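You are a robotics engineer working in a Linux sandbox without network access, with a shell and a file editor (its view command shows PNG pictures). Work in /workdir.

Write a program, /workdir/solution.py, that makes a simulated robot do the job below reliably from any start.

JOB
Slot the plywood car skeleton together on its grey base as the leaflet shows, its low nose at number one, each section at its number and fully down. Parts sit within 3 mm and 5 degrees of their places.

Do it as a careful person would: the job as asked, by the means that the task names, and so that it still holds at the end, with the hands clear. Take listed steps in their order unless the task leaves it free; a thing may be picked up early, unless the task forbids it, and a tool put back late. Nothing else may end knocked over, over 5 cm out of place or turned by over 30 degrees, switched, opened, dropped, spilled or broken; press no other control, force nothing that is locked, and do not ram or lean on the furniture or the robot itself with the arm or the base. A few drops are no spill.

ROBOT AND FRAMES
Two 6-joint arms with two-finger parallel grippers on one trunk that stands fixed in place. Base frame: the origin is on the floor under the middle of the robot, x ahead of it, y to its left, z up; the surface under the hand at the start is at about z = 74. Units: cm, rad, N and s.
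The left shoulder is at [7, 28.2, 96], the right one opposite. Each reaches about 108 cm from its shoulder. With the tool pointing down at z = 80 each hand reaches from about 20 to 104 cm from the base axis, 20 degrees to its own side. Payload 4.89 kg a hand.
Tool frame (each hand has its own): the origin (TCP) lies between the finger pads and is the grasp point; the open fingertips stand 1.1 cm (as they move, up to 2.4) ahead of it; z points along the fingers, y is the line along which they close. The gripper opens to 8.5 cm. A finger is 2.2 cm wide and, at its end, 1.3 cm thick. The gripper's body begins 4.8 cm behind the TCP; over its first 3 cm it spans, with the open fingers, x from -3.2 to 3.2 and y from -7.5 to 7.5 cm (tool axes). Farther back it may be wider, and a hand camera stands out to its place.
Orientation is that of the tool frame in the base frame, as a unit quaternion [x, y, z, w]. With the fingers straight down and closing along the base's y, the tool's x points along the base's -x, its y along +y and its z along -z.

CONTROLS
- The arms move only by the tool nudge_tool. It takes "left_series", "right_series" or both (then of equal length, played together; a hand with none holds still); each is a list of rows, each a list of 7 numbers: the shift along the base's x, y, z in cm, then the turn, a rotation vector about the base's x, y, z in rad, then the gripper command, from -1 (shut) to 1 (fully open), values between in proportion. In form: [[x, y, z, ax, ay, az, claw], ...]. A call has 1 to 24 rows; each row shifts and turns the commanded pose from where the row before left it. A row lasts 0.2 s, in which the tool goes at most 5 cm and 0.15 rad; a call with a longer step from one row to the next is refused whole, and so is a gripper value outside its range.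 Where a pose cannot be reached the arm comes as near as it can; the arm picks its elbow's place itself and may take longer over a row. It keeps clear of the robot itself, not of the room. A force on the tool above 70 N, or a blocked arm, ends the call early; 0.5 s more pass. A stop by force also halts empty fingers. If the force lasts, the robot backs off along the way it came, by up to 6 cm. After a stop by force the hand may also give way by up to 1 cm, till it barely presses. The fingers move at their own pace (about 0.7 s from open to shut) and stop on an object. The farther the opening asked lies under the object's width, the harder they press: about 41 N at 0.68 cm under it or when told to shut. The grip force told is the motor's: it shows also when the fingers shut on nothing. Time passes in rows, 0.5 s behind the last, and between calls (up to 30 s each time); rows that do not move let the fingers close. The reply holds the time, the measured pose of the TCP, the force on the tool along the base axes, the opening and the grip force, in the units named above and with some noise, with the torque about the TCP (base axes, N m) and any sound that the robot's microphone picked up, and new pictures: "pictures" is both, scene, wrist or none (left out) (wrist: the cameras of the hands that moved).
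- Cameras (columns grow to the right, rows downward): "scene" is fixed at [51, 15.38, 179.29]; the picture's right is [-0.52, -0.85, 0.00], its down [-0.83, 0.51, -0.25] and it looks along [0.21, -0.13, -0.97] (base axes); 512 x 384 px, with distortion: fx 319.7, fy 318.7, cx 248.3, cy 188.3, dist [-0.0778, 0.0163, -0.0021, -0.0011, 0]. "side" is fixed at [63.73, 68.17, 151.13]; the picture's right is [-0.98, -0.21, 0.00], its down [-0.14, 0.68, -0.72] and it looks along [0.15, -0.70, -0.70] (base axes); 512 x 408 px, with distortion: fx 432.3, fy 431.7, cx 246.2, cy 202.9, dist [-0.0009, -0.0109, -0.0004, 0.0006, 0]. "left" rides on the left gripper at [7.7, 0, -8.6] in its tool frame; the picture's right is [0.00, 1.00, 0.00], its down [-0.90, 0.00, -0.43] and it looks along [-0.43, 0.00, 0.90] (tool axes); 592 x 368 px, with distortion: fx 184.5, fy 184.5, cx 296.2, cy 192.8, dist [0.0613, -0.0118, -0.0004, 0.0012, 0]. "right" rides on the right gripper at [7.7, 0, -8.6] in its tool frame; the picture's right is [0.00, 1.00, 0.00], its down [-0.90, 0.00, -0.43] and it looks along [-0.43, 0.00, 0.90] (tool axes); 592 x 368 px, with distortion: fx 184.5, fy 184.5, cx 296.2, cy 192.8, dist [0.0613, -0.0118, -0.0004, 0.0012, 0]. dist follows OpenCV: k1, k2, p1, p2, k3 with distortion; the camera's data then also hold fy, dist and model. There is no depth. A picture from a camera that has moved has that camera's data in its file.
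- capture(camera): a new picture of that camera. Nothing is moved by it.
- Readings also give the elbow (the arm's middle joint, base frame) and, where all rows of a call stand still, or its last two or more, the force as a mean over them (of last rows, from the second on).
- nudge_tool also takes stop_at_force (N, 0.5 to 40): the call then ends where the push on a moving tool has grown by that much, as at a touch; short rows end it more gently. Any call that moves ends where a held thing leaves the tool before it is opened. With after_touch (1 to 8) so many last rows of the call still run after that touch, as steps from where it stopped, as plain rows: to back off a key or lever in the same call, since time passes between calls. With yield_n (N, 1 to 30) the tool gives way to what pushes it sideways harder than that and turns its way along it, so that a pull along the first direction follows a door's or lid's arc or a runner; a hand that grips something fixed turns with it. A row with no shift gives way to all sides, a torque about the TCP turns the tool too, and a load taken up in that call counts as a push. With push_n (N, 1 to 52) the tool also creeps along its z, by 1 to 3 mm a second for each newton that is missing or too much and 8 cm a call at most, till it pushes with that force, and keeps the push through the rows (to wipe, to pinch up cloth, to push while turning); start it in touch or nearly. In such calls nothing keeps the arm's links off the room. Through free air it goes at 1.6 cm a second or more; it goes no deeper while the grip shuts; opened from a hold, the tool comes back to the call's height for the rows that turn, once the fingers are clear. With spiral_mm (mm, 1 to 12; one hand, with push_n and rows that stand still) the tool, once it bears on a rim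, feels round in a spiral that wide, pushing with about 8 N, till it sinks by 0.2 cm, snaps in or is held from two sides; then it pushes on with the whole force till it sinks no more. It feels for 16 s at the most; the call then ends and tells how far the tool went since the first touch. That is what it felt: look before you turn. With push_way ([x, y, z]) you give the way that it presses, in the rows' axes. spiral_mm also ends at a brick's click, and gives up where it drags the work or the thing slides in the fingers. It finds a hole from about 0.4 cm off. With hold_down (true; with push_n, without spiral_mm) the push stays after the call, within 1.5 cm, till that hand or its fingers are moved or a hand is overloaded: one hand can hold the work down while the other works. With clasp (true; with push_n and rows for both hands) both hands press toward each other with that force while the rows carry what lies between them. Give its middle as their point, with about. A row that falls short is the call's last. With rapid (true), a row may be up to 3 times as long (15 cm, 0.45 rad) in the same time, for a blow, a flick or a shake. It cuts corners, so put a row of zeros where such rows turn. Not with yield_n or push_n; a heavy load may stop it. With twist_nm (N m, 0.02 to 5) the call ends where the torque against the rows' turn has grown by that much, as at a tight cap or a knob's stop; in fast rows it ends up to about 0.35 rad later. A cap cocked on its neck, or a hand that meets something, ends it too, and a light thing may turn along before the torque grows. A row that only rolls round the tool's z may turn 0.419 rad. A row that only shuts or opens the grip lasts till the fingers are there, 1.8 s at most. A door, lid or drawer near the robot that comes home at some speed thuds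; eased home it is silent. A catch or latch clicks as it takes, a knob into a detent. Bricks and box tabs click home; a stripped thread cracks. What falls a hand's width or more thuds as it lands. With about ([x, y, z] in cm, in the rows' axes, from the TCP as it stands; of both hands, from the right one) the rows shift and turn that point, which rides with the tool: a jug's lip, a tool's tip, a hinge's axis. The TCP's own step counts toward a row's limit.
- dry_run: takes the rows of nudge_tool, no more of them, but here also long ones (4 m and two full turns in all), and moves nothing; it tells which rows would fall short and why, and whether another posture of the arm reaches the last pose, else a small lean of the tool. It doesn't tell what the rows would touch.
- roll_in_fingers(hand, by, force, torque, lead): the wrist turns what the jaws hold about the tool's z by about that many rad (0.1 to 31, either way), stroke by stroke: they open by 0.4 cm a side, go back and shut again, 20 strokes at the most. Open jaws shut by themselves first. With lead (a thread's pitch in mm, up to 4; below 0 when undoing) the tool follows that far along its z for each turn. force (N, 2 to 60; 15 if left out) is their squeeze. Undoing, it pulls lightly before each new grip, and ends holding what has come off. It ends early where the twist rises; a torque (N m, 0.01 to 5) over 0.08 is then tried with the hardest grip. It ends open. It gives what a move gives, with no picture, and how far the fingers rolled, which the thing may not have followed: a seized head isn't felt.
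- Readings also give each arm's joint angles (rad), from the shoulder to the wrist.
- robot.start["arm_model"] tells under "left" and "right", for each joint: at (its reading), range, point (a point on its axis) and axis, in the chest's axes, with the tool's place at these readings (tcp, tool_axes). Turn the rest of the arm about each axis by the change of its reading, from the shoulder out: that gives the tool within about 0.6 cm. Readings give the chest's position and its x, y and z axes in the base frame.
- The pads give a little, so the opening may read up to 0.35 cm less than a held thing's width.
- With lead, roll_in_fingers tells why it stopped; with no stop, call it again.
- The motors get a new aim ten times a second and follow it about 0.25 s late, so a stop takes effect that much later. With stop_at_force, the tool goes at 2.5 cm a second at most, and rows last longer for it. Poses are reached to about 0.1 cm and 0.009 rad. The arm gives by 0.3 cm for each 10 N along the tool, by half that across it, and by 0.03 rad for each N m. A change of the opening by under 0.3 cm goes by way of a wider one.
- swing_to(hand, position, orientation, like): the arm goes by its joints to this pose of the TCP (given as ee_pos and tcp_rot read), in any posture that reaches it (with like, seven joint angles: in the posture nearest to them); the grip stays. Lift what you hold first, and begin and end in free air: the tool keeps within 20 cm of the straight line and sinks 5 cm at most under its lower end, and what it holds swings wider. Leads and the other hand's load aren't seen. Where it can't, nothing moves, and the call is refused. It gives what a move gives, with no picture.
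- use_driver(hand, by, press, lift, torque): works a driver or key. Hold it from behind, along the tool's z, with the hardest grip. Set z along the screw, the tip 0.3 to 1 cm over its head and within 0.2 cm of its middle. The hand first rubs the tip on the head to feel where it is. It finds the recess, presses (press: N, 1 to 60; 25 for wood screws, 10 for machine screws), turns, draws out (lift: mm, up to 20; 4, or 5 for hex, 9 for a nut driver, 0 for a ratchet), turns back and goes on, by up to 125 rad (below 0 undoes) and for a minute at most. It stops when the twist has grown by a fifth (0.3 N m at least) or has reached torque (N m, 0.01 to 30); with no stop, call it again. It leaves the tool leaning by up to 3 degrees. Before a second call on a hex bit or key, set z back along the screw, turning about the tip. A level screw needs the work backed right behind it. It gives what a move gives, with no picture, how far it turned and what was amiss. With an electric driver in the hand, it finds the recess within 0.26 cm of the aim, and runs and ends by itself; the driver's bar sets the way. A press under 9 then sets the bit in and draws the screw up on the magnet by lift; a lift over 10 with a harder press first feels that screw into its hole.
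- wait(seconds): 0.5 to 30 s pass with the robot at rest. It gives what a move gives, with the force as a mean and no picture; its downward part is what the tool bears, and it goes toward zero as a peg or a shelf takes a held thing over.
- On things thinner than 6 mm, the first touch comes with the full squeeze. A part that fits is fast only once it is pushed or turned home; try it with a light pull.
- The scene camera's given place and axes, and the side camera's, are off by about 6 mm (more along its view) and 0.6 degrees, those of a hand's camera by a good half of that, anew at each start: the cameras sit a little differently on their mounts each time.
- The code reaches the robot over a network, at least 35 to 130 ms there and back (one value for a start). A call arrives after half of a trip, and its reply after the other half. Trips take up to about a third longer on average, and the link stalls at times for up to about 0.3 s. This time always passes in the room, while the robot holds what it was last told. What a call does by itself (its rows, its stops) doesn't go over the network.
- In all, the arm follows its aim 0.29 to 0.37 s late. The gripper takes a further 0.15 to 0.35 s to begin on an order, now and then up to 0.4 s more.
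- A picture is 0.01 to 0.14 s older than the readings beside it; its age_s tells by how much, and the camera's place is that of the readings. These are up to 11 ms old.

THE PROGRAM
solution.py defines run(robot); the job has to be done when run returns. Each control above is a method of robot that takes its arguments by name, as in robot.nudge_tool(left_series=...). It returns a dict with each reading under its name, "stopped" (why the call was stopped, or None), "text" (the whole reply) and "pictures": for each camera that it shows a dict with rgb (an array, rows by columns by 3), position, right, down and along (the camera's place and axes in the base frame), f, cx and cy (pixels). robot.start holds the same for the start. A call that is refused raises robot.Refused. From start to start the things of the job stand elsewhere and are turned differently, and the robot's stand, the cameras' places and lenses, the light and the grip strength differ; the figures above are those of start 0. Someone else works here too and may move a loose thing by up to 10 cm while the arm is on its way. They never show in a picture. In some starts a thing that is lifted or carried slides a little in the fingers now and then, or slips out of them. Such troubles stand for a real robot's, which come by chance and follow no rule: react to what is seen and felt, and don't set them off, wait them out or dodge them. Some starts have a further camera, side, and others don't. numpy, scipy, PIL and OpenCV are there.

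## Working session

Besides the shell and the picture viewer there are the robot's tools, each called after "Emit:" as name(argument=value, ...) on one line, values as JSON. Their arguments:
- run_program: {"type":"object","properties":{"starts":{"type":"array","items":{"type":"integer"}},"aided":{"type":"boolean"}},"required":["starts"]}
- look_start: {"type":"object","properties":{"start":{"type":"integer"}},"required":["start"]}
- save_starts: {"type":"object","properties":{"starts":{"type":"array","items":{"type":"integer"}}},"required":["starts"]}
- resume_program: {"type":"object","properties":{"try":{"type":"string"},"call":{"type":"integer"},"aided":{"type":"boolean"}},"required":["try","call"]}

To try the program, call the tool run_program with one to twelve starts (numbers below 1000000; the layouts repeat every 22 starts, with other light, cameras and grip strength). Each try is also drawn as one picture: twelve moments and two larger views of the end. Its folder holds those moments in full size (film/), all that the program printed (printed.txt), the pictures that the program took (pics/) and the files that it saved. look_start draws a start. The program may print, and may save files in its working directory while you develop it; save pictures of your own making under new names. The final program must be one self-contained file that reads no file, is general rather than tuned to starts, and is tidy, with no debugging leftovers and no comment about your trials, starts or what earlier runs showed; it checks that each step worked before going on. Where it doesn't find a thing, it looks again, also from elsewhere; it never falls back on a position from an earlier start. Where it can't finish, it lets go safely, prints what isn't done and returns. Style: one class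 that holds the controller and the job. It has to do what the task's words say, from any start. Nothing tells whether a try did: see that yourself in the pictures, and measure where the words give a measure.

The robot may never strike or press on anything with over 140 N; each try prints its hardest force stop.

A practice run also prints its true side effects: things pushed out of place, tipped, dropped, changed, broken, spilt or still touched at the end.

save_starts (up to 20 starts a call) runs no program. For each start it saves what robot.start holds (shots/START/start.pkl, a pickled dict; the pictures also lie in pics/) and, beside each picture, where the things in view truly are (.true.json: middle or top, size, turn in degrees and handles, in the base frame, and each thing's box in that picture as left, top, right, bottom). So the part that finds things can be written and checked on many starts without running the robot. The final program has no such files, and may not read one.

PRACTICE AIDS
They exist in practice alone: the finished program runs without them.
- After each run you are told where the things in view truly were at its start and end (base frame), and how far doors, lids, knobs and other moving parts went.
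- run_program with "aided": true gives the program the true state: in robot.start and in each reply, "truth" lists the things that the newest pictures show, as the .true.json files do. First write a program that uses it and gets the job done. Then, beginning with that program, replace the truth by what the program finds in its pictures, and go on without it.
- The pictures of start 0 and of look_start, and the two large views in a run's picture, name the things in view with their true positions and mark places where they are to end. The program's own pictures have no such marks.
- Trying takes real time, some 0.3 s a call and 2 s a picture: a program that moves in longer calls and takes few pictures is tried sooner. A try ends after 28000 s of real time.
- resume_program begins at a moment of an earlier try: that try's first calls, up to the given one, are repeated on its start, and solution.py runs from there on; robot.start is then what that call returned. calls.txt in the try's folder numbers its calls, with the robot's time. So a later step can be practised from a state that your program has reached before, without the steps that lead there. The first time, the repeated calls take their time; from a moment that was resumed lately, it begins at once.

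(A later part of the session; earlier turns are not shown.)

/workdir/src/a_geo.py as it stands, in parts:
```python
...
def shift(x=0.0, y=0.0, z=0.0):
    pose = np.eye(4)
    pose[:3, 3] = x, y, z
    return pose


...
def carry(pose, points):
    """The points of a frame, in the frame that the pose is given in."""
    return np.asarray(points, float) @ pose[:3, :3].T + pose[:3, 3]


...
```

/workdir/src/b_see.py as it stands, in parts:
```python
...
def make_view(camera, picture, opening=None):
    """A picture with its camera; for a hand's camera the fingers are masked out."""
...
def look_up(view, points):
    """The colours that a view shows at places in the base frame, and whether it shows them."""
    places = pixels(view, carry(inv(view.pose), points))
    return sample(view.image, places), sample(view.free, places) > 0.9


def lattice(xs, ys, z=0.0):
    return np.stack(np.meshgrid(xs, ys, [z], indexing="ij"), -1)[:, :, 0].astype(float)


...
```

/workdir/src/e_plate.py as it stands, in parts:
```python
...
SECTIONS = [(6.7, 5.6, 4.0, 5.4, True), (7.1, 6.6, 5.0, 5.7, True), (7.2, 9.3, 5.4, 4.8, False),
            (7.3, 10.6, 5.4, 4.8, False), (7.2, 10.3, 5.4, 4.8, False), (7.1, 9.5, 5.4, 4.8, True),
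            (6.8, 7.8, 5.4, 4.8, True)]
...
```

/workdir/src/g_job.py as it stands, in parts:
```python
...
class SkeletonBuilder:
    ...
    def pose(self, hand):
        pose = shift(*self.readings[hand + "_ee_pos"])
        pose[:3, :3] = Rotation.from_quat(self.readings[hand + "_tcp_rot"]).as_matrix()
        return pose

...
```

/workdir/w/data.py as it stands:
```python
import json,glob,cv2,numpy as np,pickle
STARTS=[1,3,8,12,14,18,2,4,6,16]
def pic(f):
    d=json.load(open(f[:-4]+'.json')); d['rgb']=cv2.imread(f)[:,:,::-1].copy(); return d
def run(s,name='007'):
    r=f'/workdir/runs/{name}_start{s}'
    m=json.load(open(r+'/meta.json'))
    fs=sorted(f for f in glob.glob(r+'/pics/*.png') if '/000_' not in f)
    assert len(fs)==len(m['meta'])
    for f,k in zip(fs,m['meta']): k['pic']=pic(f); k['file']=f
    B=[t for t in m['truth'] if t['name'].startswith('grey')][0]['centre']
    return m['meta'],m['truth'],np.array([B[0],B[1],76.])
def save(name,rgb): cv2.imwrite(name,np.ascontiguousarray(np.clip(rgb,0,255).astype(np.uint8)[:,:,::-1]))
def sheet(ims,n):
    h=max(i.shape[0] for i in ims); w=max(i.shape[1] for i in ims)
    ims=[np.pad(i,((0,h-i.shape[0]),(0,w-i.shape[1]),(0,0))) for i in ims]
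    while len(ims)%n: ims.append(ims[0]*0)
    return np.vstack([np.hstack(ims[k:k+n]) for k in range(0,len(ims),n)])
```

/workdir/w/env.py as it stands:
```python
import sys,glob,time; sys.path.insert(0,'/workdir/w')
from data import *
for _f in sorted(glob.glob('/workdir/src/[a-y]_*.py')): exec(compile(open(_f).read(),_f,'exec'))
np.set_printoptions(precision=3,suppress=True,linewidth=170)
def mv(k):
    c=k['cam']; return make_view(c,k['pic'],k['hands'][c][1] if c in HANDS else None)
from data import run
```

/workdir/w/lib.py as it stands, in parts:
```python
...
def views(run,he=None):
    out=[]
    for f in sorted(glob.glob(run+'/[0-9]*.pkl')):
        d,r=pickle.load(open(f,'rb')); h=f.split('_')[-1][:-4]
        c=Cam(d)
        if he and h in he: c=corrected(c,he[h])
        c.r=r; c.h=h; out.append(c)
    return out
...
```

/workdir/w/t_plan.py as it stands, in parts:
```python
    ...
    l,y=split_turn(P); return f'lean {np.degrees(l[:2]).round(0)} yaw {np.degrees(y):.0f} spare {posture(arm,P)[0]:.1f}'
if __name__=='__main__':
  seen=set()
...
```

Emit:
run_program(starts=[15,16,17,18,19,22,23,24,25,26,27,28], aided=true)

```text
start 15: the program ran to its end; ended at 286 s after 147 calls; force stops 0; side effects: none; picture: runs/014_start15/film.png
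truly, at the start (base frame, cm): wooden wheel disc middle [81.6, -38.3, 77.5], turned 113.0 degrees; wooden wheel disc middle [63.5, -45.9, 76.7], turned -38.0 degrees; wooden wheel disc middle [98.4, -45.4, 76.7], turned 43.0 degrees; wooden wheel disc middle [72.2, -44.9, 76.7], turned -130.0 degrees; plywood side profile middle [87.1, -9.5, 80.7], turned -90.0 degrees; plywood side profile middle [92.6, -9.5, 80.7], turned -90.0 degrees; plywood section middle [69.7, 19.5, 77.6], turned -90.0 degrees; plywood section middle [79.1, 19.5, 78.1], turned -90.0 degrees; plywood section middle [93.2, 19.5, 79.4], turned -90.0 degrees; plywood section middle [83.8, 19.5, 80.1], turned -90.0 degrees; plywood section middle [88.5, 19.5, 79.9], turned -90.0 degrees; plywood section middle [74.4, 19.5, 79.5], turned -90.0 degrees; plywood section middle [65.0, 19.5, 78.7], turned -90.0 degrees; grey skeleton base middle [72.0, -9.5, 76.7], turned -90.0 degrees
truly, at the end (base frame, cm): wooden wheel disc middle [81.6, -38.3, 77.5], turned 113.0 degrees; wooden wheel disc middle [63.5, -45.9, 76.7], turned -38.0 degrees; wooden wheel disc middle [98.4, -45.4, 76.7], turned 43.0 degrees; wooden wheel disc middle [72.2, -44.9, 76.7], turned -130.0 degrees; plywood side profile middle [75.8, -9.5, 81.9], turned -90.0 degrees; plywood side profile middle [78.9, -9.7, 80.8], turned -90.0 degrees; plywood section middle [69.7, 19.5, 77.6], turned -90.0 degrees; plywood section middle [79.1, 19.5, 78.1], turned -90.0 degrees; plywood section middle [93.2, 19.5, 79.4], turned -90.0 degrees; plywood section middle [78.9, -1.4, 84.6], turned 177.0 degrees; plywood section middle [88.5, 19.5, 79.9], turned -90.0 degrees; plywood section middle [74.4, 19.5, 79.5], turned -90.0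 degrees; plywood section middle [68.0, -2.8, 76.8], turned -124.0 degrees; grey skeleton base middle [72.0, -9.5, 76.7], turned -90.0 degrees; skeleton project board middle [79.1, -6.0, 75.7], turned -90.0 degrees
calls | 147 | time | 285.5 | !! place_plate RuntimeError('it did not go down')

start 16: the program ran to its end; ended at 277 s after 129 calls; force stops 0; side effects: none; picture: runs/014_start16/film.png
truly, at the start (base frame, cm): wooden wheel disc middle [67.5, -29.5, 77.5], turned 29.0 degrees; wooden wheel disc middle [87.6, -35.2, 76.7], turned 143.0 degrees; wooden wheel disc middle [76.1, -22.2, 77.5], turned 33.0 degrees; wooden wheel disc middle [69.4, -22.5, 77.5], turned -145.0 degrees; plywood side profile middle [87.1, 0.5, 80.7], turned -90.0 degrees; plywood side profile middle [92.6, 0.5, 80.7], turned -90.0 degrees; plywood section middle [69.7, 29.5, 77.6], turned -90.0 degrees; plywood section middle [79.1, 29.5, 78.1], turned -90.0 degrees; plywood section middle [93.2, 29.5, 79.4], turned -90.0 degrees; plywood section middle [83.8, 29.5, 80.1], turned -90.0 degrees; plywood section middle [88.5, 29.5, 79.9], turned -90.0 degrees; plywood section middle [74.4, 29.5, 79.5], turned -90.0 degrees; plywood section middle [65.0, 29.5, 78.7], turned -90.0 degrees; grey skeleton base middle [72.0, 0.5, 76.7], turned -90.0 degrees
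truly, at the end (base frame, cm): wooden wheel disc middle [67.5, -29.5, 77.5], turned 29.0 degrees; wooden wheel disc middle [87.6, -35.2, 76.7], turned 143.0 degrees; wooden wheel disc middle [76.1, -22.2, 77.5], turned 33.0 degrees; wooden wheel disc middle [69.4, -22.5, 77.5], turned -145.0 degrees; plywood side profile middle [80.2, 0.6, 77.3], turned -89.0 degrees; plywood side profile middle [85.7, 0.9, 77.7], turned -91.0 degrees; plywood section middle [69.7, 29.5, 77.6], turned -90.0 degrees; plywood section middle [79.1, 29.5, 78.1], turned -90.0 degrees; plywood section middle [93.2, 29.5, 79.4], turned -90.0 degrees; plywood section middle [76.8, 5.7, 79.7], turned -157.0 degrees; plywood section middle [80.8, 0.4, 79.1], turned -158.0 degrees; plywood section middle [74.4, 29.5, 79.5], turned -90.0 degrees; plywood section middle [65.0, 29.5, 78.7], turned -90.0 degrees; grey skeleton base middle [72.0, 0.5, 76.7], turned -90.0 degrees; skeleton project board middle [79.1, 4.0, 75.7], turned -90.0 degrees
calls | 129 | time | 276.8

start 17: the program ran to its end; ended at 224 s after 111 calls; force stops 0; side effects: none; picture: runs/014_start17/film.png
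truly, at the start (base frame, cm): wooden wheel disc middle [98.2, -29.5, 76.7], turned 116.0 degrees; wooden wheel disc middle [72.4, -40.7, 76.7], turned 0.0 degrees; wooden wheel disc middle [95.3, -39.0, 76.7], turned 100.0 degrees; wooden wheel disc middle [89.0, -40.7, 76.7], turned 120.0 degrees; plywood side profile middle [87.1, -4.5, 80.7], turned -90.0 degrees; plywood side profile middle [92.6, -4.5, 80.7], turned -90.0 degrees; plywood section middle [69.7, 24.5, 77.6], turned -90.0 degrees; plywood section middle [79.1, 24.5, 78.1], turned -90.0 degrees; plywood section middle [93.2, 24.5, 79.4], turned -90.0 degrees; plywood section middle [83.8, 24.5, 80.1], turned -90.0 degrees; plywood section middle [88.5, 24.5, 79.9], turned -90.0 degrees; plywood section middle [74.4, 24.5, 79.5], turned -90.0 degrees; plywood section middle [65.0, 24.5, 78.7], turned -90.0 degrees; grey skeleton base middle [72.0, -4.5, 76.7], turned -90.0 degrees; skeleton project board middle [79.1, -1.0, 75.7], turned -90.0 degrees
truly, at the end (base frame, cm): wooden wheel disc middle [98.2, -29.5, 76.7], turned 116.0 degrees; wooden wheel disc middle [72.4, -40.7, 76.7], turned 0.0 degrees; wooden wheel disc middle [95.3, -39.0, 76.7], turned 100.0 degrees; wooden wheel disc middle [89.0, -40.7, 76.7], turned 120.0 degrees; plywood side profile middle [75.8, -4.5, 81.9], turned -90.0 degrees; plywood side profile middle [80.3, -4.5, 79.1], turned -92.0 degrees; plywood section middle [69.7, 24.5, 77.6], turned -90.0 degrees; plywood section middle [79.0, 24.5, 78.1], turned -90.0 degrees; plywood section middle [93.2, 24.5, 79.4], turned -90.0 degrees; plywood section middle [80.4, 16.4, 79.3], turned -36.0 degrees; plywood section middle [88.5, 24.5, 79.9], turned -90.0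 degrees; plywood section middle [74.4, 24.5, 79.5], turned -90.0 degrees; plywood section middle [65.0, 24.5, 78.7], turned -90.0 degrees; skeleton project board middle [79.1, -1.0, 75.7], turned -90.0 degrees; grey skeleton base middle [72.0, -4.5, 76.7], turned -90.0 degrees; car skeleton leaflet middle [113.8, 1.1, 87.3], turned -95.0 degrees
calls | 111 | time | 223.7

start 18: the program ran to its end; ended at 272 s after 132 calls; force stops 0; side effects: none; picture: runs/014_start18/film.png
truly, at the start (base frame, cm): wooden wheel disc middle [83.8, -8.5, 77.5], turned 84.0 degrees; wooden wheel disc middle [66.2, -29.3, 76.7], turned 134.0 degrees; wooden wheel disc middle [84.0, -15.1, 77.5], turned 7.0 degrees; wooden wheel disc middle [97.5, 9.6, 76.7], turned -98.0 degrees; plywood side profile middle [87.1, 5.5, 80.7], turned -90.0 degrees; plywood side profile middle [92.6, 5.5, 80.7], turned -90.0 degrees; plywood section middle [69.7, 34.5, 77.6], turned -90.0 degrees; plywood section middle [79.1, 34.5, 78.1], turned -90.0 degrees; plywood section middle [93.2, 34.5, 79.4], turned -90.0 degrees; plywood section middle [83.8, 34.5, 80.1], turned -90.0 degrees; plywood section middle [88.5, 34.5, 79.9], turned -90.0 degrees; plywood section middle [74.4, 34.5, 79.5], turned -90.0 degrees; plywood section middle [65.0, 34.5, 78.7], turned -90.0 degrees; grey skeleton base middle [72.0, 5.5, 76.7], turned -90.0 degrees; skeleton project board middle [79.1, 9.0, 75.7], turned -90.0 degrees
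truly, at the end (base frame, cm): wooden wheel disc middle [83.8, -8.5, 77.5], turned 84.0 degrees; wooden wheel disc middle [66.2, -29.3, 76.7], turned 134.0 degrees; wooden wheel disc middle [84.0, -15.1, 77.5], turned 7.0 degrees; wooden wheel disc middle [97.6, 9.3, 76.7], turned -99.0 degrees; plywood side profile middle [75.9, 5.5, 81.9], turned -90.0 degrees; plywood side profile middle [96.2, 4.8, 79.2], turned -83.0 degrees; plywood section middle [69.7, 34.5, 77.6], turned -90.0 degrees; plywood section middle [79.1, 34.5, 78.1], turned -90.0 degrees; plywood section middle [86.0, 5.4, 75.0], turned 90.0 degrees; plywood section middle [83.8, 34.5, 80.1], turned -90.0 degrees; plywood section middle [88.5, 34.9, 79.9], turned -90.0 degrees; plywood section middle [74.4, 34.5, 79.5], turned -90.0 degrees; plywood section middle [65.0, 34.5, 78.7], turned -90.0 degrees; grey skeleton base middle [72.0, 5.5, 76.7], turned -90.0 degrees; skeleton project board middle [79.1, 9.0, 75.7], turned -90.0 degrees; car skeleton leaflet middle [111.1, 17.1, 87.3], turned -90.0 degrees
calls | 132 | time | 271.4

start 19: the program ran to its end; ended at 421 s after 211 calls; force stops 0; side effects: none; picture: runs/014_start19/film.png
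truly, at the start (base frame, cm): wooden wheel disc middle [64.2, -34.8, 76.7], turned 16.0 degrees; wooden wheel disc middle [72.7, -28.9, 77.5], turned 89.0 degrees; wooden wheel disc middle [101.1, -28.0, 76.7], turned -86.0 degrees; wooden wheel disc middle [82.6, -34.3, 76.7], turned 26.0 degrees; plywood side profile middle [87.1, 0.5, 80.7], turned -90.0 degrees; plywood side profile middle [92.6, 0.5, 80.7], turned -90.0 degrees; plywood section middle [69.7, 29.5, 77.6], turned -90.0 degrees; plywood section middle [79.1, 29.5, 78.1], turned -90.0 degrees; plywood section middle [93.2, 29.5, 79.4], turned -90.0 degrees; plywood section middle [83.8, 29.5, 80.1], turned -90.0 degrees; plywood section middle [88.5, 29.5, 79.9], turned -90.0 degrees; plywood section middle [74.4, 29.5, 79.5], turned -90.0 degrees; plywood section middle [65.0, 29.5, 78.7], turned -90.0 degrees; grey skeleton base middle [72.0, 0.5, 76.7], turned -90.0 degrees; skeleton project board middle [79.1, 4.0, 75.7], turned -90.0 degrees
truly, at the end (base frame, cm): wooden wheel disc middle [82.3, 5.6, 76.3], turned -77.0 degrees; wooden wheel disc middle [72.7, -28.9, 77.5], turned 89.0 degrees; wooden wheel disc middle [111.6, -30.1, 76.7], turned 166.0 degrees; wooden wheel disc middle [104.5, -17.7, 74.7], turned 174.0 degrees; plywood side profile middle [76.0, 0.5, 81.9], turned -90.0 degrees; plywood side profile middle [70.0, 0.5, 81.9], turned -90.0 degrees; plywood section middle [73.0, 15.0, 82.4], turned 180.0 degrees; plywood section middle [81.4, 29.7, 78.4], turned -90.0 degrees; plywood section middle [93.2, 29.5, 79.4], turned -90.0 degrees; plywood section middle [84.1, 29.5, 80.1], turned -90.0 degrees; plywood section middle [88.5, 29.5, 79.9], turned -90.0 degrees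; plywood section middle [74.4, 29.5, 79.5], turned -90.0 degrees; plywood section middle [65.0, 29.5, 78.7], turned -90.0 degrees; skeleton project board middle [79.1, 4.0, 75.7], turned -90.0 degrees; grey skeleton base middle [72.1, 0.5, 76.7], turned -90.0 degrees; car skeleton leaflet middle [112.8, 7.7, 87.3], turned -82.0 degrees
calls | 211 | time | 420.3 | !! place_plate RuntimeError('it did not go down')

start 22: the program ran to its end; ended at 141 s after 69 calls; force stops 0; side effects: none; picture: runs/014_start22/film.png
truly, at the start (base frame, cm): wooden wheel disc middle [65.5, -23.4, 77.5], turned -131.0 degrees; wooden wheel disc middle [75.5, -35.8, 74.7], turned 178.0 degrees; wooden wheel disc middle [93.9, -26.0, 77.5], turned 57.0 degrees; wooden wheel disc middle [91.1, -35.2, 76.7], turned 86.0 degrees; plywood side profile middle [87.1, 0.5, 80.7], turned -90.0 degrees; plywood side profile middle [92.6, 0.5, 80.7], turned -90.0 degrees; plywood section middle [69.7, 29.5, 77.6], turned -90.0 degrees; plywood section middle [79.1, 29.5, 78.1], turned -90.0 degrees; plywood section middle [93.2, 29.5, 79.4], turned -90.0 degrees; plywood section middle [83.8, 29.5, 80.1], turned -90.0 degrees; plywood section middle [88.5, 29.5, 79.9], turned -90.0 degrees; plywood section middle [74.4, 29.5, 79.5], turned -90.0 degrees; plywood section middle [65.0, 29.5, 78.7], turned -90.0 degrees; grey skeleton base middle [72.0, 0.5, 76.7], turned -90.0 degrees; skeleton project board middle [79.1, 4.0, 75.7], turned -90.0 degrees
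truly, at the end (base frame, cm): wooden wheel disc middle [65.5, -23.4, 77.5], turned -131.0 degrees; wooden wheel disc middle [75.5, -35.8, 74.7], turned 178.0 degrees; wooden wheel disc middle [93.9, -26.0, 77.5], turned 57.0 degrees; wooden wheel disc middle [91.1, -35.2, 76.7], turned 86.0 degrees; plywood side profile middle [76.0, 0.6, 81.9], turned -90.0 degrees; plywood side profile middle [92.6, 0.6, 80.7], turned -90.0 degrees; plywood section middle [69.7, 29.5, 77.6], turned -90.0 degrees; plywood section middle [79.1, 29.5, 78.1], turned -90.0 degrees; plywood section middle [93.2, 29.5, 79.4], turned -90.0 degrees; plywood section middle [83.8, 29.5, 80.1], turned -90.0 degrees; plywood section middle [88.5, 29.5, 79.9], turned -90.0 degrees; plywood section middle [74.4, 29.5, 79.5], turned -90.0 degrees; plywood section middle [65.0, 29.5, 78.7], turned -90.0 degrees; skeleton project board middle [79.1, 4.0, 75.7], turned -90.0 degrees; car skeleton leaflet middle [112.7, 9.3, 87.3], turned -103.0 degrees; grey skeleton base middle [72.1, 0.5, 76.7], turned -90.0 degrees
ine 1254, in g
    try: return f(self, *a, **k)
                ~^^^^^^^^^^^^^^^
  File "solution.py", line 1070, in place_plate
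    load = self.loads[hand]
           ~~~~~~~~~~^^^^^^
KeyError: None

calls | 69 | time | 141.1 | !! place_plate KeyError(None)

start 23: the program ran to its end; ended at 388 s after 187 calls; force stops 0; side effects: bk wheel1 on the floor; bk wheel3 on the floor; picture: runs/014_start23/film.png
truly, at the start (base frame, cm): wooden wheel disc middle [94.7, -41.2, 76.7], turned 28.0 degrees; wooden wheel disc middle [79.6, -40.7, 76.7], turned -114.0 degrees; wooden wheel disc middle [100.1, -33.3, 77.5], turned 74.0 degrees; wooden wheel disc middle [80.2, -27.0, 77.5], turned 161.0 degrees; plywood side profile middle [92.1, -4.5, 80.7], turned -90.0 degrees; plywood side profile middle [97.6, -4.5, 80.7], turned -90.0 degrees; plywood section middle [74.7, 24.5, 77.6], turned -90.0 degrees; plywood section middle [84.1, 24.5, 78.1], turned -90.0 degrees; plywood section middle [98.2, 24.5, 79.4], turned -90.0 degrees; plywood section middle [88.8, 24.5, 80.1], turned -90.0 degrees; plywood section middle [93.5, 24.5, 79.9], turned -90.0 degrees; plywood section middle [79.4, 24.5, 79.5], turned -90.0 degrees; plywood section middle [70.0, 24.5, 78.7], turned -90.0 degrees; grey skeleton base middle [77.0, -4.5, 76.7], turned -90.0 degrees; skeleton project board middle [84.1, -1.0, 75.7], turned -90.0 degrees
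truly, at the end (base frame, cm): wooden wheel disc middle [94.7, -41.2, 76.7], turned 28.0 degrees; wooden wheel disc middle [69.0, -3.8, 0.7], turned -140.0 degrees; wooden wheel disc middle [100.1, -33.3, 77.5], turned 74.0 degrees; wooden wheel disc middle [101.5, -45.9, 0.7], turned 103.0 degrees; plywood side profile middle [80.8, -4.5, 81.9], turned -90.0 degrees; plywood side profile middle [74.9, -4.6, 81.9], turned -90.0 degrees; plywood section middle [74.7, 24.5, 77.6], turned -90.0 degrees; plywood section middle [84.1, 24.5, 78.1], turned -89.0 degrees; plywood section middle [82.0, 13.1, 80.1], turned -83.0 degrees; plywood section middle [106.6, 12.7, 76.1], turned 94.0 degrees; plywood section middle [93.5, 24.5, 79.9], turned -90.0 degrees; plywood section middle [79.2, 24.5, 79.6], turned -90.0 degrees; plywood section middle [70.0, 24.5, 78.7], turned -90.0 degrees; skeleton project board middle [84.1, -1.0, 75.7], turned -90.0 degrees; grey skeleton base middle [77.0, -4.5, 76.7], turned -90.0 degrees; car skeleton leaflet middle [119.7, 7.5, 87.3], turned -86.0 degrees
calls | 187 | time | 388.1

start 24: the program ran to its end; ended at 435 s after 207 calls; force stops 0; side effects: bk section7 on the floor; picture: runs/014_start24/film.png
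truly, at the start (base frame, cm): wooden wheel disc middle [68.1, -35.6, 76.7], turned -170.0 degrees; wooden wheel disc middle [94.1, -24.2, 77.5], turned -50.0 degrees; wooden wheel disc middle [86.4, -35.2, 76.7], turned 90.0 degrees; wooden wheel disc middle [61.9, -35.9, 76.7], turned 65.0 degrees; plywood side profile middle [87.1, 0.5, 80.7], turned -90.0 degrees; plywood side profile middle [92.6, 0.5, 80.7], turned -90.0 degrees; plywood section middle [69.7, 29.5, 77.6], turned -90.0 degrees; plywood section middle [79.1, 29.5, 78.1], turned -90.0 degrees; plywood section middle [93.2, 29.5, 79.4], turned -90.0 degrees; plywood section middle [83.8, 29.5, 80.1], turned -90.0 degrees; plywood section middle [88.5, 29.5, 79.9], turned -90.0 degrees; plywood section middle [74.4, 29.5, 79.5], turned -90.0 degrees; plywood section middle [65.0, 29.5, 78.7], turned -90.0 degrees
truly, at the end (base frame, cm): wooden wheel disc middle [68.1, -35.6, 76.7], turned -170.0 degrees; wooden wheel disc middle [93.0, -23.0, 77.5], turned -42.0 degrees; wooden wheel disc middle [86.4, -35.2, 76.7], turned 90.0 degrees; wooden wheel disc middle [79.2, 4.6, 76.7], turned -89.0 degrees; plywood side profile middle [75.9, 0.4, 81.9], turned -90.0 degrees; plywood side profile middle [69.9, 0.5, 81.9], turned -90.0 degrees; plywood section middle [77.1, 20.3, 76.8], turned 175.0 degrees; plywood section middle [79.1, 29.5, 78.1], turned -90.0 degrees; plywood section middle [93.2, 29.5, 79.4], turned -90.0 degrees; plywood section middle [87.9, 31.8, 80.1], turned 87.0 degrees; plywood section middle [88.8, 29.5, 80.0], turned -90.0 degrees; plywood section middle [74.4, 29.5, 79.5], turned -90.0 degrees; plywood section middle [-60.6, 33.5, 3.9], turned 172.0 degrees; grey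 skeleton base middle [72.0, 0.5, 76.7], turned -90.0 degrees; skeleton project board middle [79.1, 4.0, 75.7], turned -90.0 degrees
calls | 207 | time | 435.2

start 25: the program ran to its end; ended at 382 s after 186 calls; force stops 0; side effects: none; picture: runs/014_start25/film.png
truly, at the start (base frame, cm): wooden wheel disc middle [64.4, -44.8, 76.7], turned 24.0 degrees; wooden wheel disc middle [94.3, -33.0, 77.5], turned -99.0 degrees; wooden wheel disc middle [100.5, -11.3, 76.7], turned -120.0 degrees; wooden wheel disc middle [78.0, -32.2, 77.5], turned -151.0 degrees; plywood side profile middle [87.1, -9.5, 80.7], turned -90.0 degrees; plywood side profile middle [92.6, -9.5, 80.7], turned -90.0 degrees; plywood section middle [69.7, 19.5, 77.6], turned -90.0 degrees; plywood section middle [79.1, 19.5, 78.1], turned -90.0 degrees; plywood section middle [93.2, 19.5, 79.4], turned -90.0 degrees; plywood section middle [83.8, 19.5, 80.1], turned -90.0 degrees; plywood section middle [88.5, 19.5, 79.9], turned -90.0 degrees; plywood section middle [74.4, 19.5, 79.5], turned -90.0 degrees; plywood section middle [65.0, 19.5, 78.7], turned -90.0 degrees; grey skeleton base middle [72.0, -9.5, 76.7], turned -90.0 degrees; skeleton project board middle [79.1, -6.0, 75.7], turned -90.0 degrees
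truly, at the end (base frame, cm): wooden wheel disc middle [62.3, -42.7, 75.1], turned 29.0 degrees; wooden wheel disc middle [94.3, -33.0, 77.5], turned -99.0 degrees; wooden wheel disc middle [100.5, -11.3, 76.7], turned -120.0 degrees; wooden wheel disc middle [76.5, -29.5, 77.2], turned -136.0 degrees; plywood side profile middle [75.9, -9.6, 81.9], turned -90.0 degrees; plywood side profile middle [69.9, -9.5, 81.9], turned -90.0 degrees; plywood section middle [73.3, 11.8, 77.5], turned 157.0 degrees; plywood section middle [79.1, 19.5, 78.1], turned -90.0 degrees; plywood section middle [93.2, 19.5, 79.4], turned -90.0 degrees; plywood section middle [83.5, 19.5, 80.1], turned -90.0 degrees; plywood section middle [85.0, 18.0, 79.8], turned -89.0 degrees; plywood section middle [74.5, 19.6, 79.6], turned -90.0 degrees; plywood section middle [65.0, 19.5, 78.7], turned -90.0 degrees; skeleton project board middle [79.1, -6.0, 75.7], turned -90.0 degrees; grey skeleton base middle [72.0, -9.5, 76.7], turned -90.0 degrees; car skeleton leaflet middle [115.5, -1.5, 87.3], turned -88.0 degrees
calls | 186 | time | 381.8

start 26: the program ran to its end; ended at 290 s after 131 calls; force stops 0; side effects: bk section1 on the floor; picture: runs/014_start26/film.png
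truly, at the start (base frame, cm): wooden wheel disc middle [88.7, -17.2, 77.5], turned -45.0 degrees; wooden wheel disc middle [95.5, -18.6, 77.5], turned -139.0 degrees; wooden wheel disc middle [73.7, -24.8, 76.7], turned -156.0 degrees; wooden wheel disc middle [72.9, -12.4, 77.5], turned 13.0 degrees; plywood side profile middle [87.1, 10.5, 80.7], turned -90.0 degrees; plywood side profile middle [92.6, 10.5, 80.7], turned -90.0 degrees; plywood section middle [69.7, 39.5, 77.6], turned -90.0 degrees; plywood section middle [79.1, 39.5, 78.1], turned -90.0 degrees; plywood section middle [93.2, 39.5, 79.4], turned -90.0 degrees; plywood section middle [83.8, 39.5, 80.1], turned -90.0 degrees; plywood section middle [88.5, 39.5, 79.9], turned -90.0 degrees; plywood section middle [74.4, 39.5, 79.5], turned -90.0 degrees; plywood section middle [65.0, 39.5, 78.7], turned -90.0 degrees; grey skeleton base middle [72.0, 10.5, 76.7], turned -90.0 degrees; skeleton project board middle [79.1, 14.0, 75.7], turned -90.0 degrees
truly, at the end (base frame, cm): wooden wheel disc middle [88.7, -17.2, 77.5], turned -45.0 degrees; wooden wheel disc middle [95.5, -18.6, 77.5], turned -139.0 degrees; wooden wheel disc middle [73.7, -24.8, 76.7], turned -156.0 degrees; wooden wheel disc middle [72.9, -12.4, 77.5], turned 13.0 degrees; plywood side profile middle [75.7, 10.5, 81.5], turned -90.0 degrees; plywood side profile middle [76.7, 10.9, 81.8], turned -90.0 degrees; plywood section middle [12.0, 26.0, 0.2], turned 156.0 degrees; plywood section middle [79.1, 39.5, 78.1], turned -90.0 degrees; plywood section middle [93.2, 39.5, 79.4], turned -90.0 degrees; plywood section middle [83.8, 39.5, 80.1], turned -90.0 degrees; plywood section middle [88.5, 39.5, 79.9], turned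 -90.0 degrees; plywood section middle [69.0, 15.8, 76.7], turned -146.0 degrees; plywood section middle [65.0, 39.5, 78.7], turned -90.0 degrees; grey skeleton base middle [72.0, 10.5, 76.7], turned -90.0 degrees; skeleton project board middle [79.1, 14.0, 75.7], turned -90.0 degrees
calls | 131 | time | 289.4

start 27: the program ran to its end; ended at 280 s after 129 calls; force stops 0; side effects: none; picture: runs/014_start27/film.png
truly, at the start (base frame, cm): wooden wheel disc middle [64.1, -35.1, 76.7], turned 119.0 degrees; wooden wheel disc middle [94.7, -27.3, 77.5], turned 9.0 degrees; wooden wheel disc middle [83.8, -35.9, 76.7], turned -117.0 degrees; wooden wheel disc middle [88.1, -29.0, 77.5], turned 50.0 degrees; plywood side profile middle [87.1, 0.5, 80.7], turned -90.0 degrees; plywood side profile middle [92.6, 0.5, 80.7], turned -90.0 degrees; plywood section middle [69.7, 29.5, 77.6], turned -90.0 degrees; plywood section middle [79.1, 29.5, 78.1], turned -90.0 degrees; plywood section middle [93.2, 29.5, 79.4], turned -90.0 degrees; plywood section middle [83.8, 29.5, 80.1], turned -90.0 degrees; plywood section middle [88.5, 29.5, 79.9], turned -90.0 degrees; plywood section middle [74.4, 29.5, 79.5], turned -90.0 degrees; plywood section middle [65.0, 29.5, 78.7], turned -90.0 degrees; grey skeleton base middle [72.0, 0.5, 76.7], turned -90.0 degrees; skeleton project board middle [79.1, 4.0, 75.7], turned -90.0 degrees
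truly, at the end (base frame, cm): wooden wheel disc middle [64.1, -35.1, 76.7], turned 119.0 degrees; wooden wheel disc middle [94.7, -27.3, 77.5], turned 9.0 degrees; wooden wheel disc middle [83.8, -35.9, 76.7], turned -117.0 degrees; wooden wheel disc middle [88.1, -29.0, 77.5], turned 50.0 degrees; plywood side profile middle [68.1, 0.4, 78.8], turned -89.0 degrees; plywood side profile middle [79.7, 0.7, 77.4], turned -90.0 degrees; plywood section middle [67.5, 29.5, 77.6], turned -90.0 degrees; plywood section middle [79.1, 29.5, 78.1], turned -90.0 degrees; plywood section middle [93.2, 29.5, 79.4], turned -90.0 degrees; plywood section middle [83.8, 29.5, 80.1], turned -90.0 degrees; plywood section middle [88.5, 29.5, 79.9], turned -90.0 degrees; plywood section middle [74.4, 29.7, 79.5], turned -90.0 degrees; plywood section middle [64.8, 29.5, 78.7], turned -90.0 degrees; skeleton project board middle [79.1, 4.0, 75.7], turned -90.0 degrees; grey skeleton base middle [72.0, 0.5, 76.7], turned -90.0 degrees
calls | 129 | time | 280.3

start 28: the program ran to its end; ended at 278 s after 129 calls; force stops 0; side effects: none; picture: runs/014_start28/film.png
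truly, at the start (base frame, cm): wooden wheel disc middle [64.4, -18.0, 77.5], turned 16.0 degrees; wooden wheel disc middle [75.1, -30.1, 74.7], turned -18.0 degrees; wooden wheel disc middle [94.4, -21.9, 77.5], turned -71.0 degrees; wooden wheel disc middle [88.0, -19.2, 77.5], turned 78.0 degrees; plywood side profile middle [87.1, 5.5, 80.7], turned -90.0 degrees; plywood side profile middle [92.6, 5.5, 80.7], turned -90.0 degrees; plywood section middle [69.7, 34.5, 77.6], turned -90.0 degrees; plywood section middle [79.1, 34.5, 78.1], turned -90.0 degrees; plywood section middle [93.2, 34.5, 79.4], turned -90.0 degrees; plywood section middle [83.8, 34.5, 80.1], turned -90.0 degrees; plywood section middle [88.5, 34.5, 79.9], turned -90.0 degrees; plywood section middle [74.4, 34.5, 79.5], turned -90.0 degrees; plywood section middle [65.0, 34.5, 78.7], turned -90.0 degrees; grey skeleton base middle [72.0, 5.5, 76.7], turned -90.0 degrees; skeleton project board middle [79.1, 9.0, 75.7], turned -90.0 degrees
truly, at the end (base frame, cm): wooden wheel disc middle [64.4, -18.0, 77.5], turned 16.0 degrees; wooden wheel disc middle [75.1, -30.1, 74.7], turned -18.0 degrees; wooden wheel disc middle [94.4, -21.9, 77.5], turned -71.0 degrees; wooden wheel disc middle [88.0, -19.2, 77.5], turned 78.0 degrees; plywood side profile middle [76.0, 5.4, 81.9], turned -90.0 degrees; plywood side profile middle [92.6, 5.9, 80.7], turned -90.0 degrees; plywood section middle [71.4, 31.2, 77.2], turned -145.0 degrees; plywood section middle [79.1, 35.8, 78.1], turned -90.0 degrees; plywood section middle [93.2, 34.5, 79.4], turned -90.0 degrees; plywood section middle [83.8, 34.5, 80.1], turned -90.0 degrees; plywood section middle [88.5, 34.5, 79.9], turned -90.0 degrees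; plywood section middle [73.2, 27.6, 76.7], turned -180.0 degrees; plywood section middle [65.0, 34.5, 78.7], turned -91.0 degrees; grey skeleton base middle [72.0, 5.4, 76.7], turned -90.0 degrees; skeleton project board middle [79.1, 9.0, 75.7], turned -90.0 degrees
calls | 129 | time | 277.6
```

```bash
cd /workdir/w
cat > drops.py <<'E'
from env import *
import pickle
def load(pat='014_start*'):
    out=[]
    for f in sorted(glob.glob(f'/workdir/runs/{pat}/drops.pkl')):
        for i,d in enumerate(pickle.load(open(f,'rb'))):
            d=SimpleNamespace(**d); d.id=f.split('/')[-2][9:]+'.'+str(i)
            for v in d.views: v.image=v.image.astype(np.float32); v.free=v.free.astype(np.float32)
            out.append(d)
    return out
if __name__=='__main__':
    D=load(); ims=[]
    for d in D:
        v=d.views[-1]; im=np.ascontiguousarray(v.image[::-1,::-1][40:330,96:496]).astype(np.uint8)
        cv2.putText(im,f'{d.id} {d.tag[:13]} {d.k[0]}/{d.k[1]}/{d.k[2]}',(3,280),0,.55,(255,255,0),2); ims.append(im)
    print(len(D))
    save('a.png',sheet([i for i,d in zip(ims,D) if 'prof' in d.tag],4)); save('b.png',sheet([cv2.resize(i,None,fx=.8,fy=.8,interpolation=cv2.INTER_AREA) for i,d in zip(ims,D) if 'prof' not in d.tag],6))
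E
python3 drops.py; sed -n '/== take_plate the near/,$p' ../runs/014_start22/log.txt | cut -c1-200 | head -9
```

```text
41
== take_plate the near side profile
#62 t126 R n13 d[ -8.64 -46.48   5.46] r0.869 g8.5  -> [-20.06 -46.51  26.09] F[-0.4, 0.2, -0.3] T[0.02, 0.01, -0.01] o8.53
#63 t132 L n24 d[14.01  0.88  2.47] r2.696 g1.1  -> [18.22  3.57 16.57] F[-0.2, -1.0, -0.2] T[0.0, -0.02, 0.02] o1.09
#64 t134 L n5 d[ 2.44  0.15 -0.31] r0.472 g1.1  -> [20.55  3.73 16.33] F[0.3, -0.7, 1.0] T[0.0, -0.01, 0.0] o1.09
#65 capture left
   fit_standing the near side profile share 1.00 moved [-0.09 -0.05  0.  ] [ 0.    0.   -0.33] at [20.61 -0.06 -1.2 ] x[0.002, 1.0, 0.0] y[-1.0, 0.002, 0.0] (0.0s)
#66 t136 L n8 d[ 0.05 -0.14 -3.95] r0.000 g1.1 {'stop_at_force': 5} -> [20.65  3.55 12.49] F[0.8, 0.7, -0.1] T[0.0, 0.01, 0.0] o1.09
#67 t138 L n6 d[-0.04  0.04 -2.91] r0.000 g1.1 {'stop_at_force': 5} -> [20.5   3.7   9.47] F[0.8, -0.6, 0.4] T[-0.02, 0.01, 0.0] o1.09
#68 t140 L n1 d[0. 0. 0.] r0.000 g0.0  -> [20.51  3.7   9.49] F[0.51, 0.11, -0.08] T[0.0, 0.0, -0.09] o0.4
```

View /workdir/w/a.png

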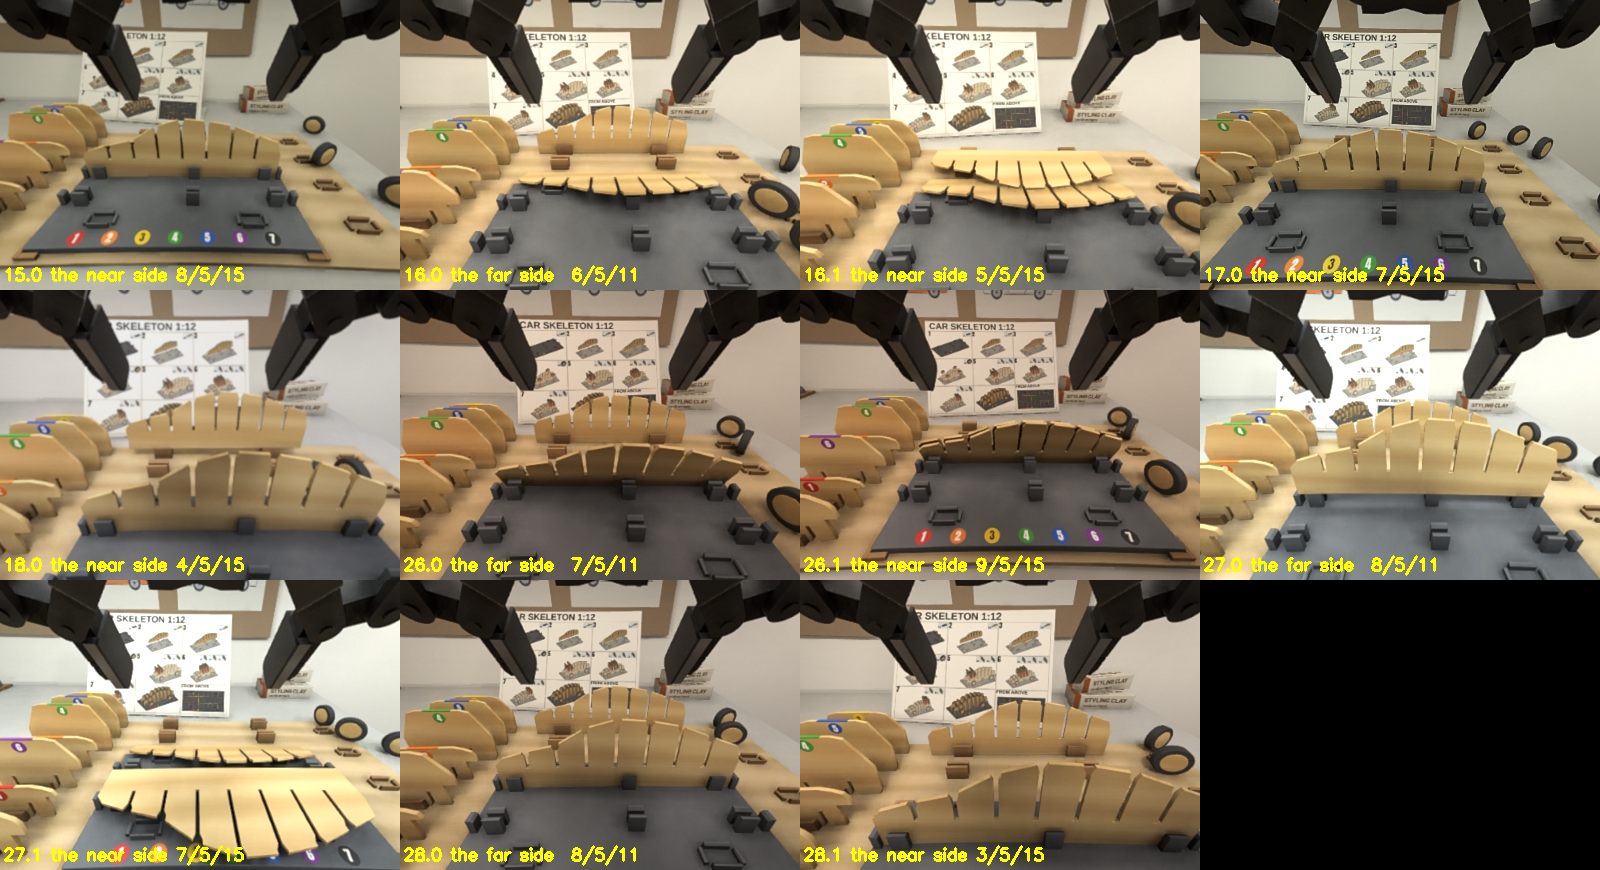

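View /workdir/w/b.png

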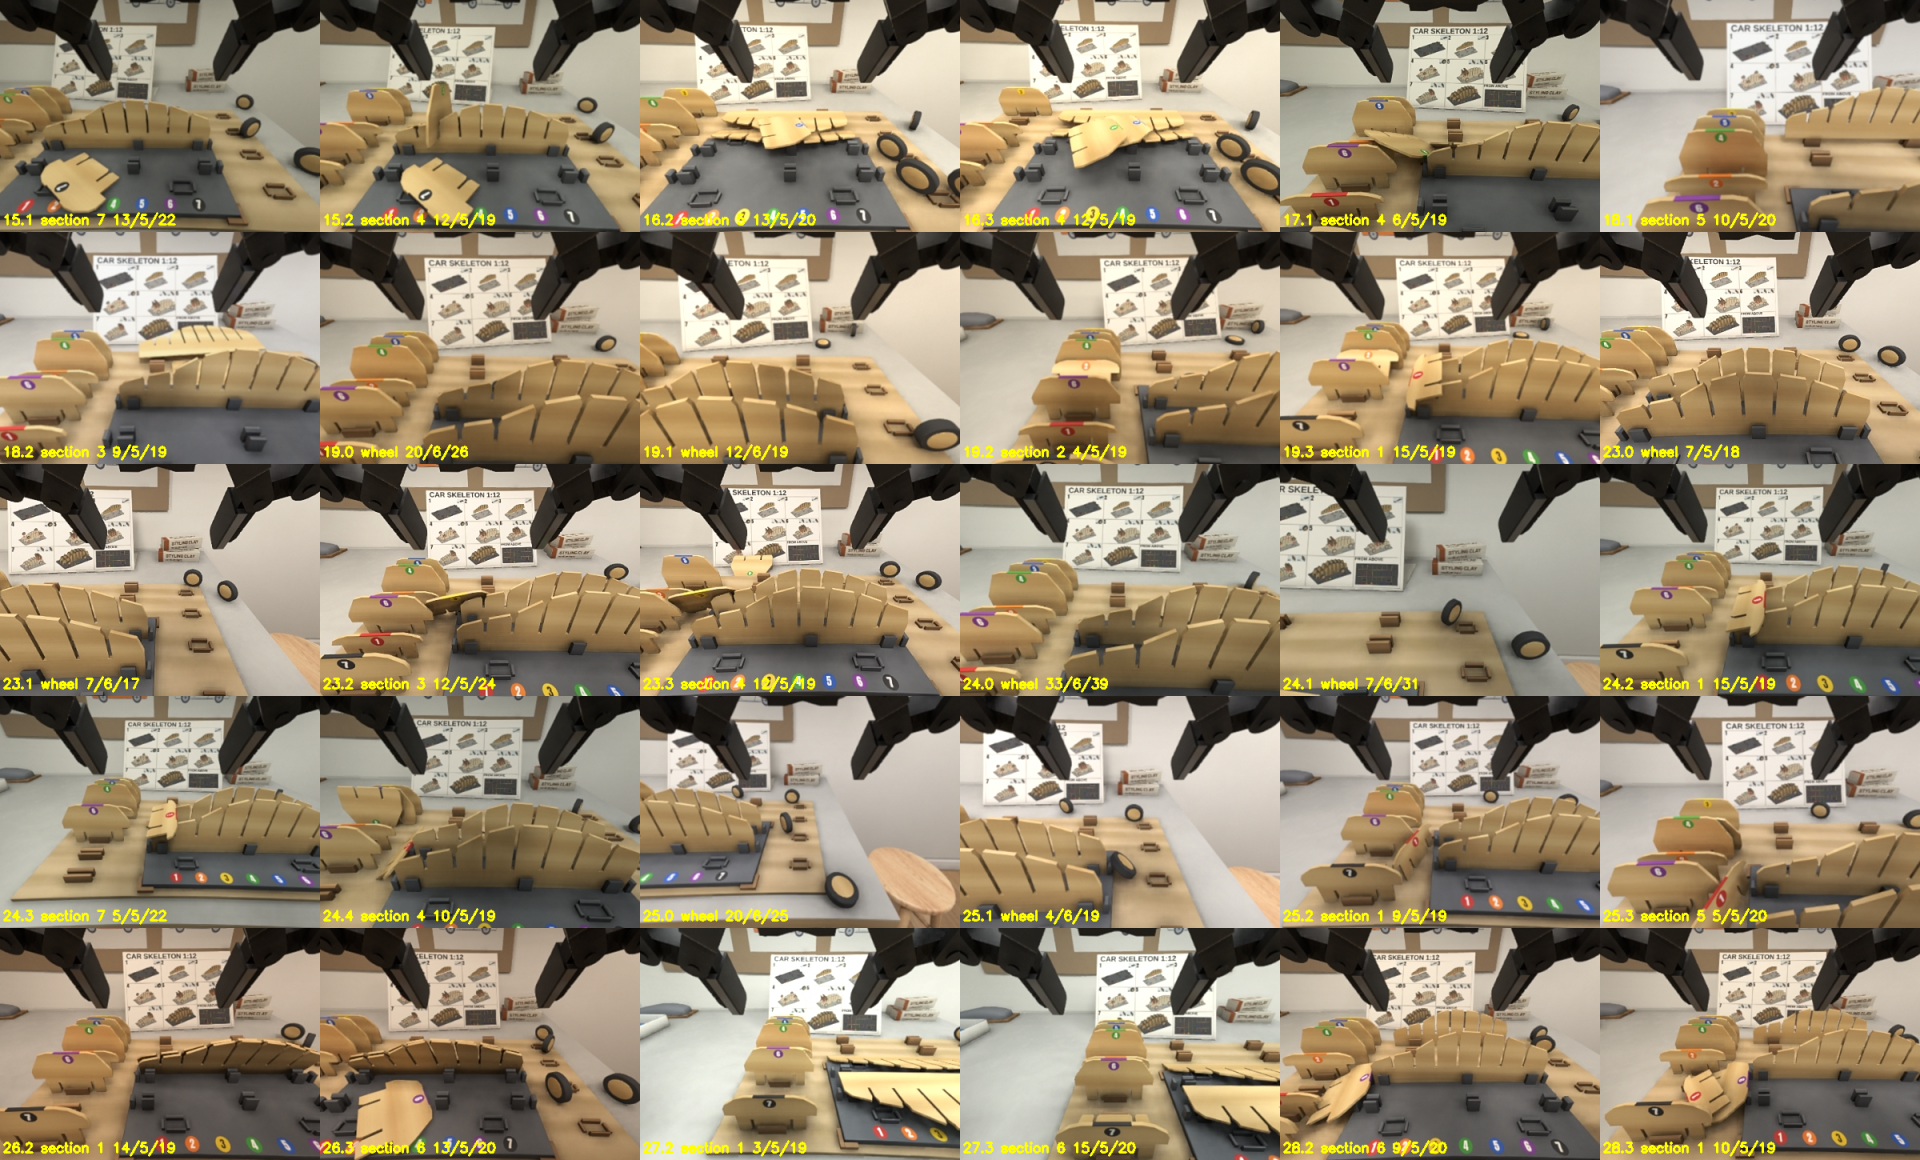

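```bash
cd /workdir/w && cat > t_disc.py <<'E'
from env import *
import pickle,re
r='/workdir/runs/013_start5'; st=pickle.load(open(r+'/state.pkl','rb')); kit=st['kit']
L=open(r+'/log.txt').read().split('\n')
fs=sorted(glob.glob(r+'/pics/*.png')); fs=[f for f in fs if '/000_' not in f]
caps=[i for i,l in enumerate(L) if ' capture ' in l]; print(len(fs),len(caps))
ims=[]; done=set()
for f,i in zip(fs,caps):
    m=re.match(r'\s+fit_facing section (\d).* at \[(.*?)\] x\[(.*?)\] y\[(.*?)\]',L[i+1])
    if m and m[1] not in done:
        done.add(m[1]); cam=f[:-4].split('_')[-1]; v=make_view(cam,pic(f)); v.pose=v.pose@st['mounts'][cam]
        P=shift(*map(float,m[2].split())); x=np.array(eval(m[3])); y=np.array(eval(m[4])); P[:3,:3]=np.c_[x,y,np.cross(x,y)]
        h=SECTIONS[int(m[1])-1][1]
        g=lattice(np.arange(-8,8,.0625),np.arange(h+1,h-11,-.0625))[...,[0,2,1]].transpose(1,0,2)
        ims.append(look_up(v,carry(kit@P,g))[0])
D=pickle.load(open('/workdir/runs/014_start28/drops.pkl','rb'))[0]
for k in (0,6):
    p=D['plates'][2+k]; h=SECTIONS[k][1]; v=D['views'][-1]; v.image=v.image.astype(np.float32); v.free=v.free.astype(np.float32)
    g=lattice(np.arange(-8,8,.0625),np.arange(h+1,h-11,-.0625))[...,[0,2,1]].transpose(1,0,2)
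    ims.append(look_up(v,carry(p.pose,g))[0])
for im in ims: im[::16,::16]=(0,255,255)
save('a.png',sheet(ims,5))
E
python3 t_disc.py
```

```text
91 91
```

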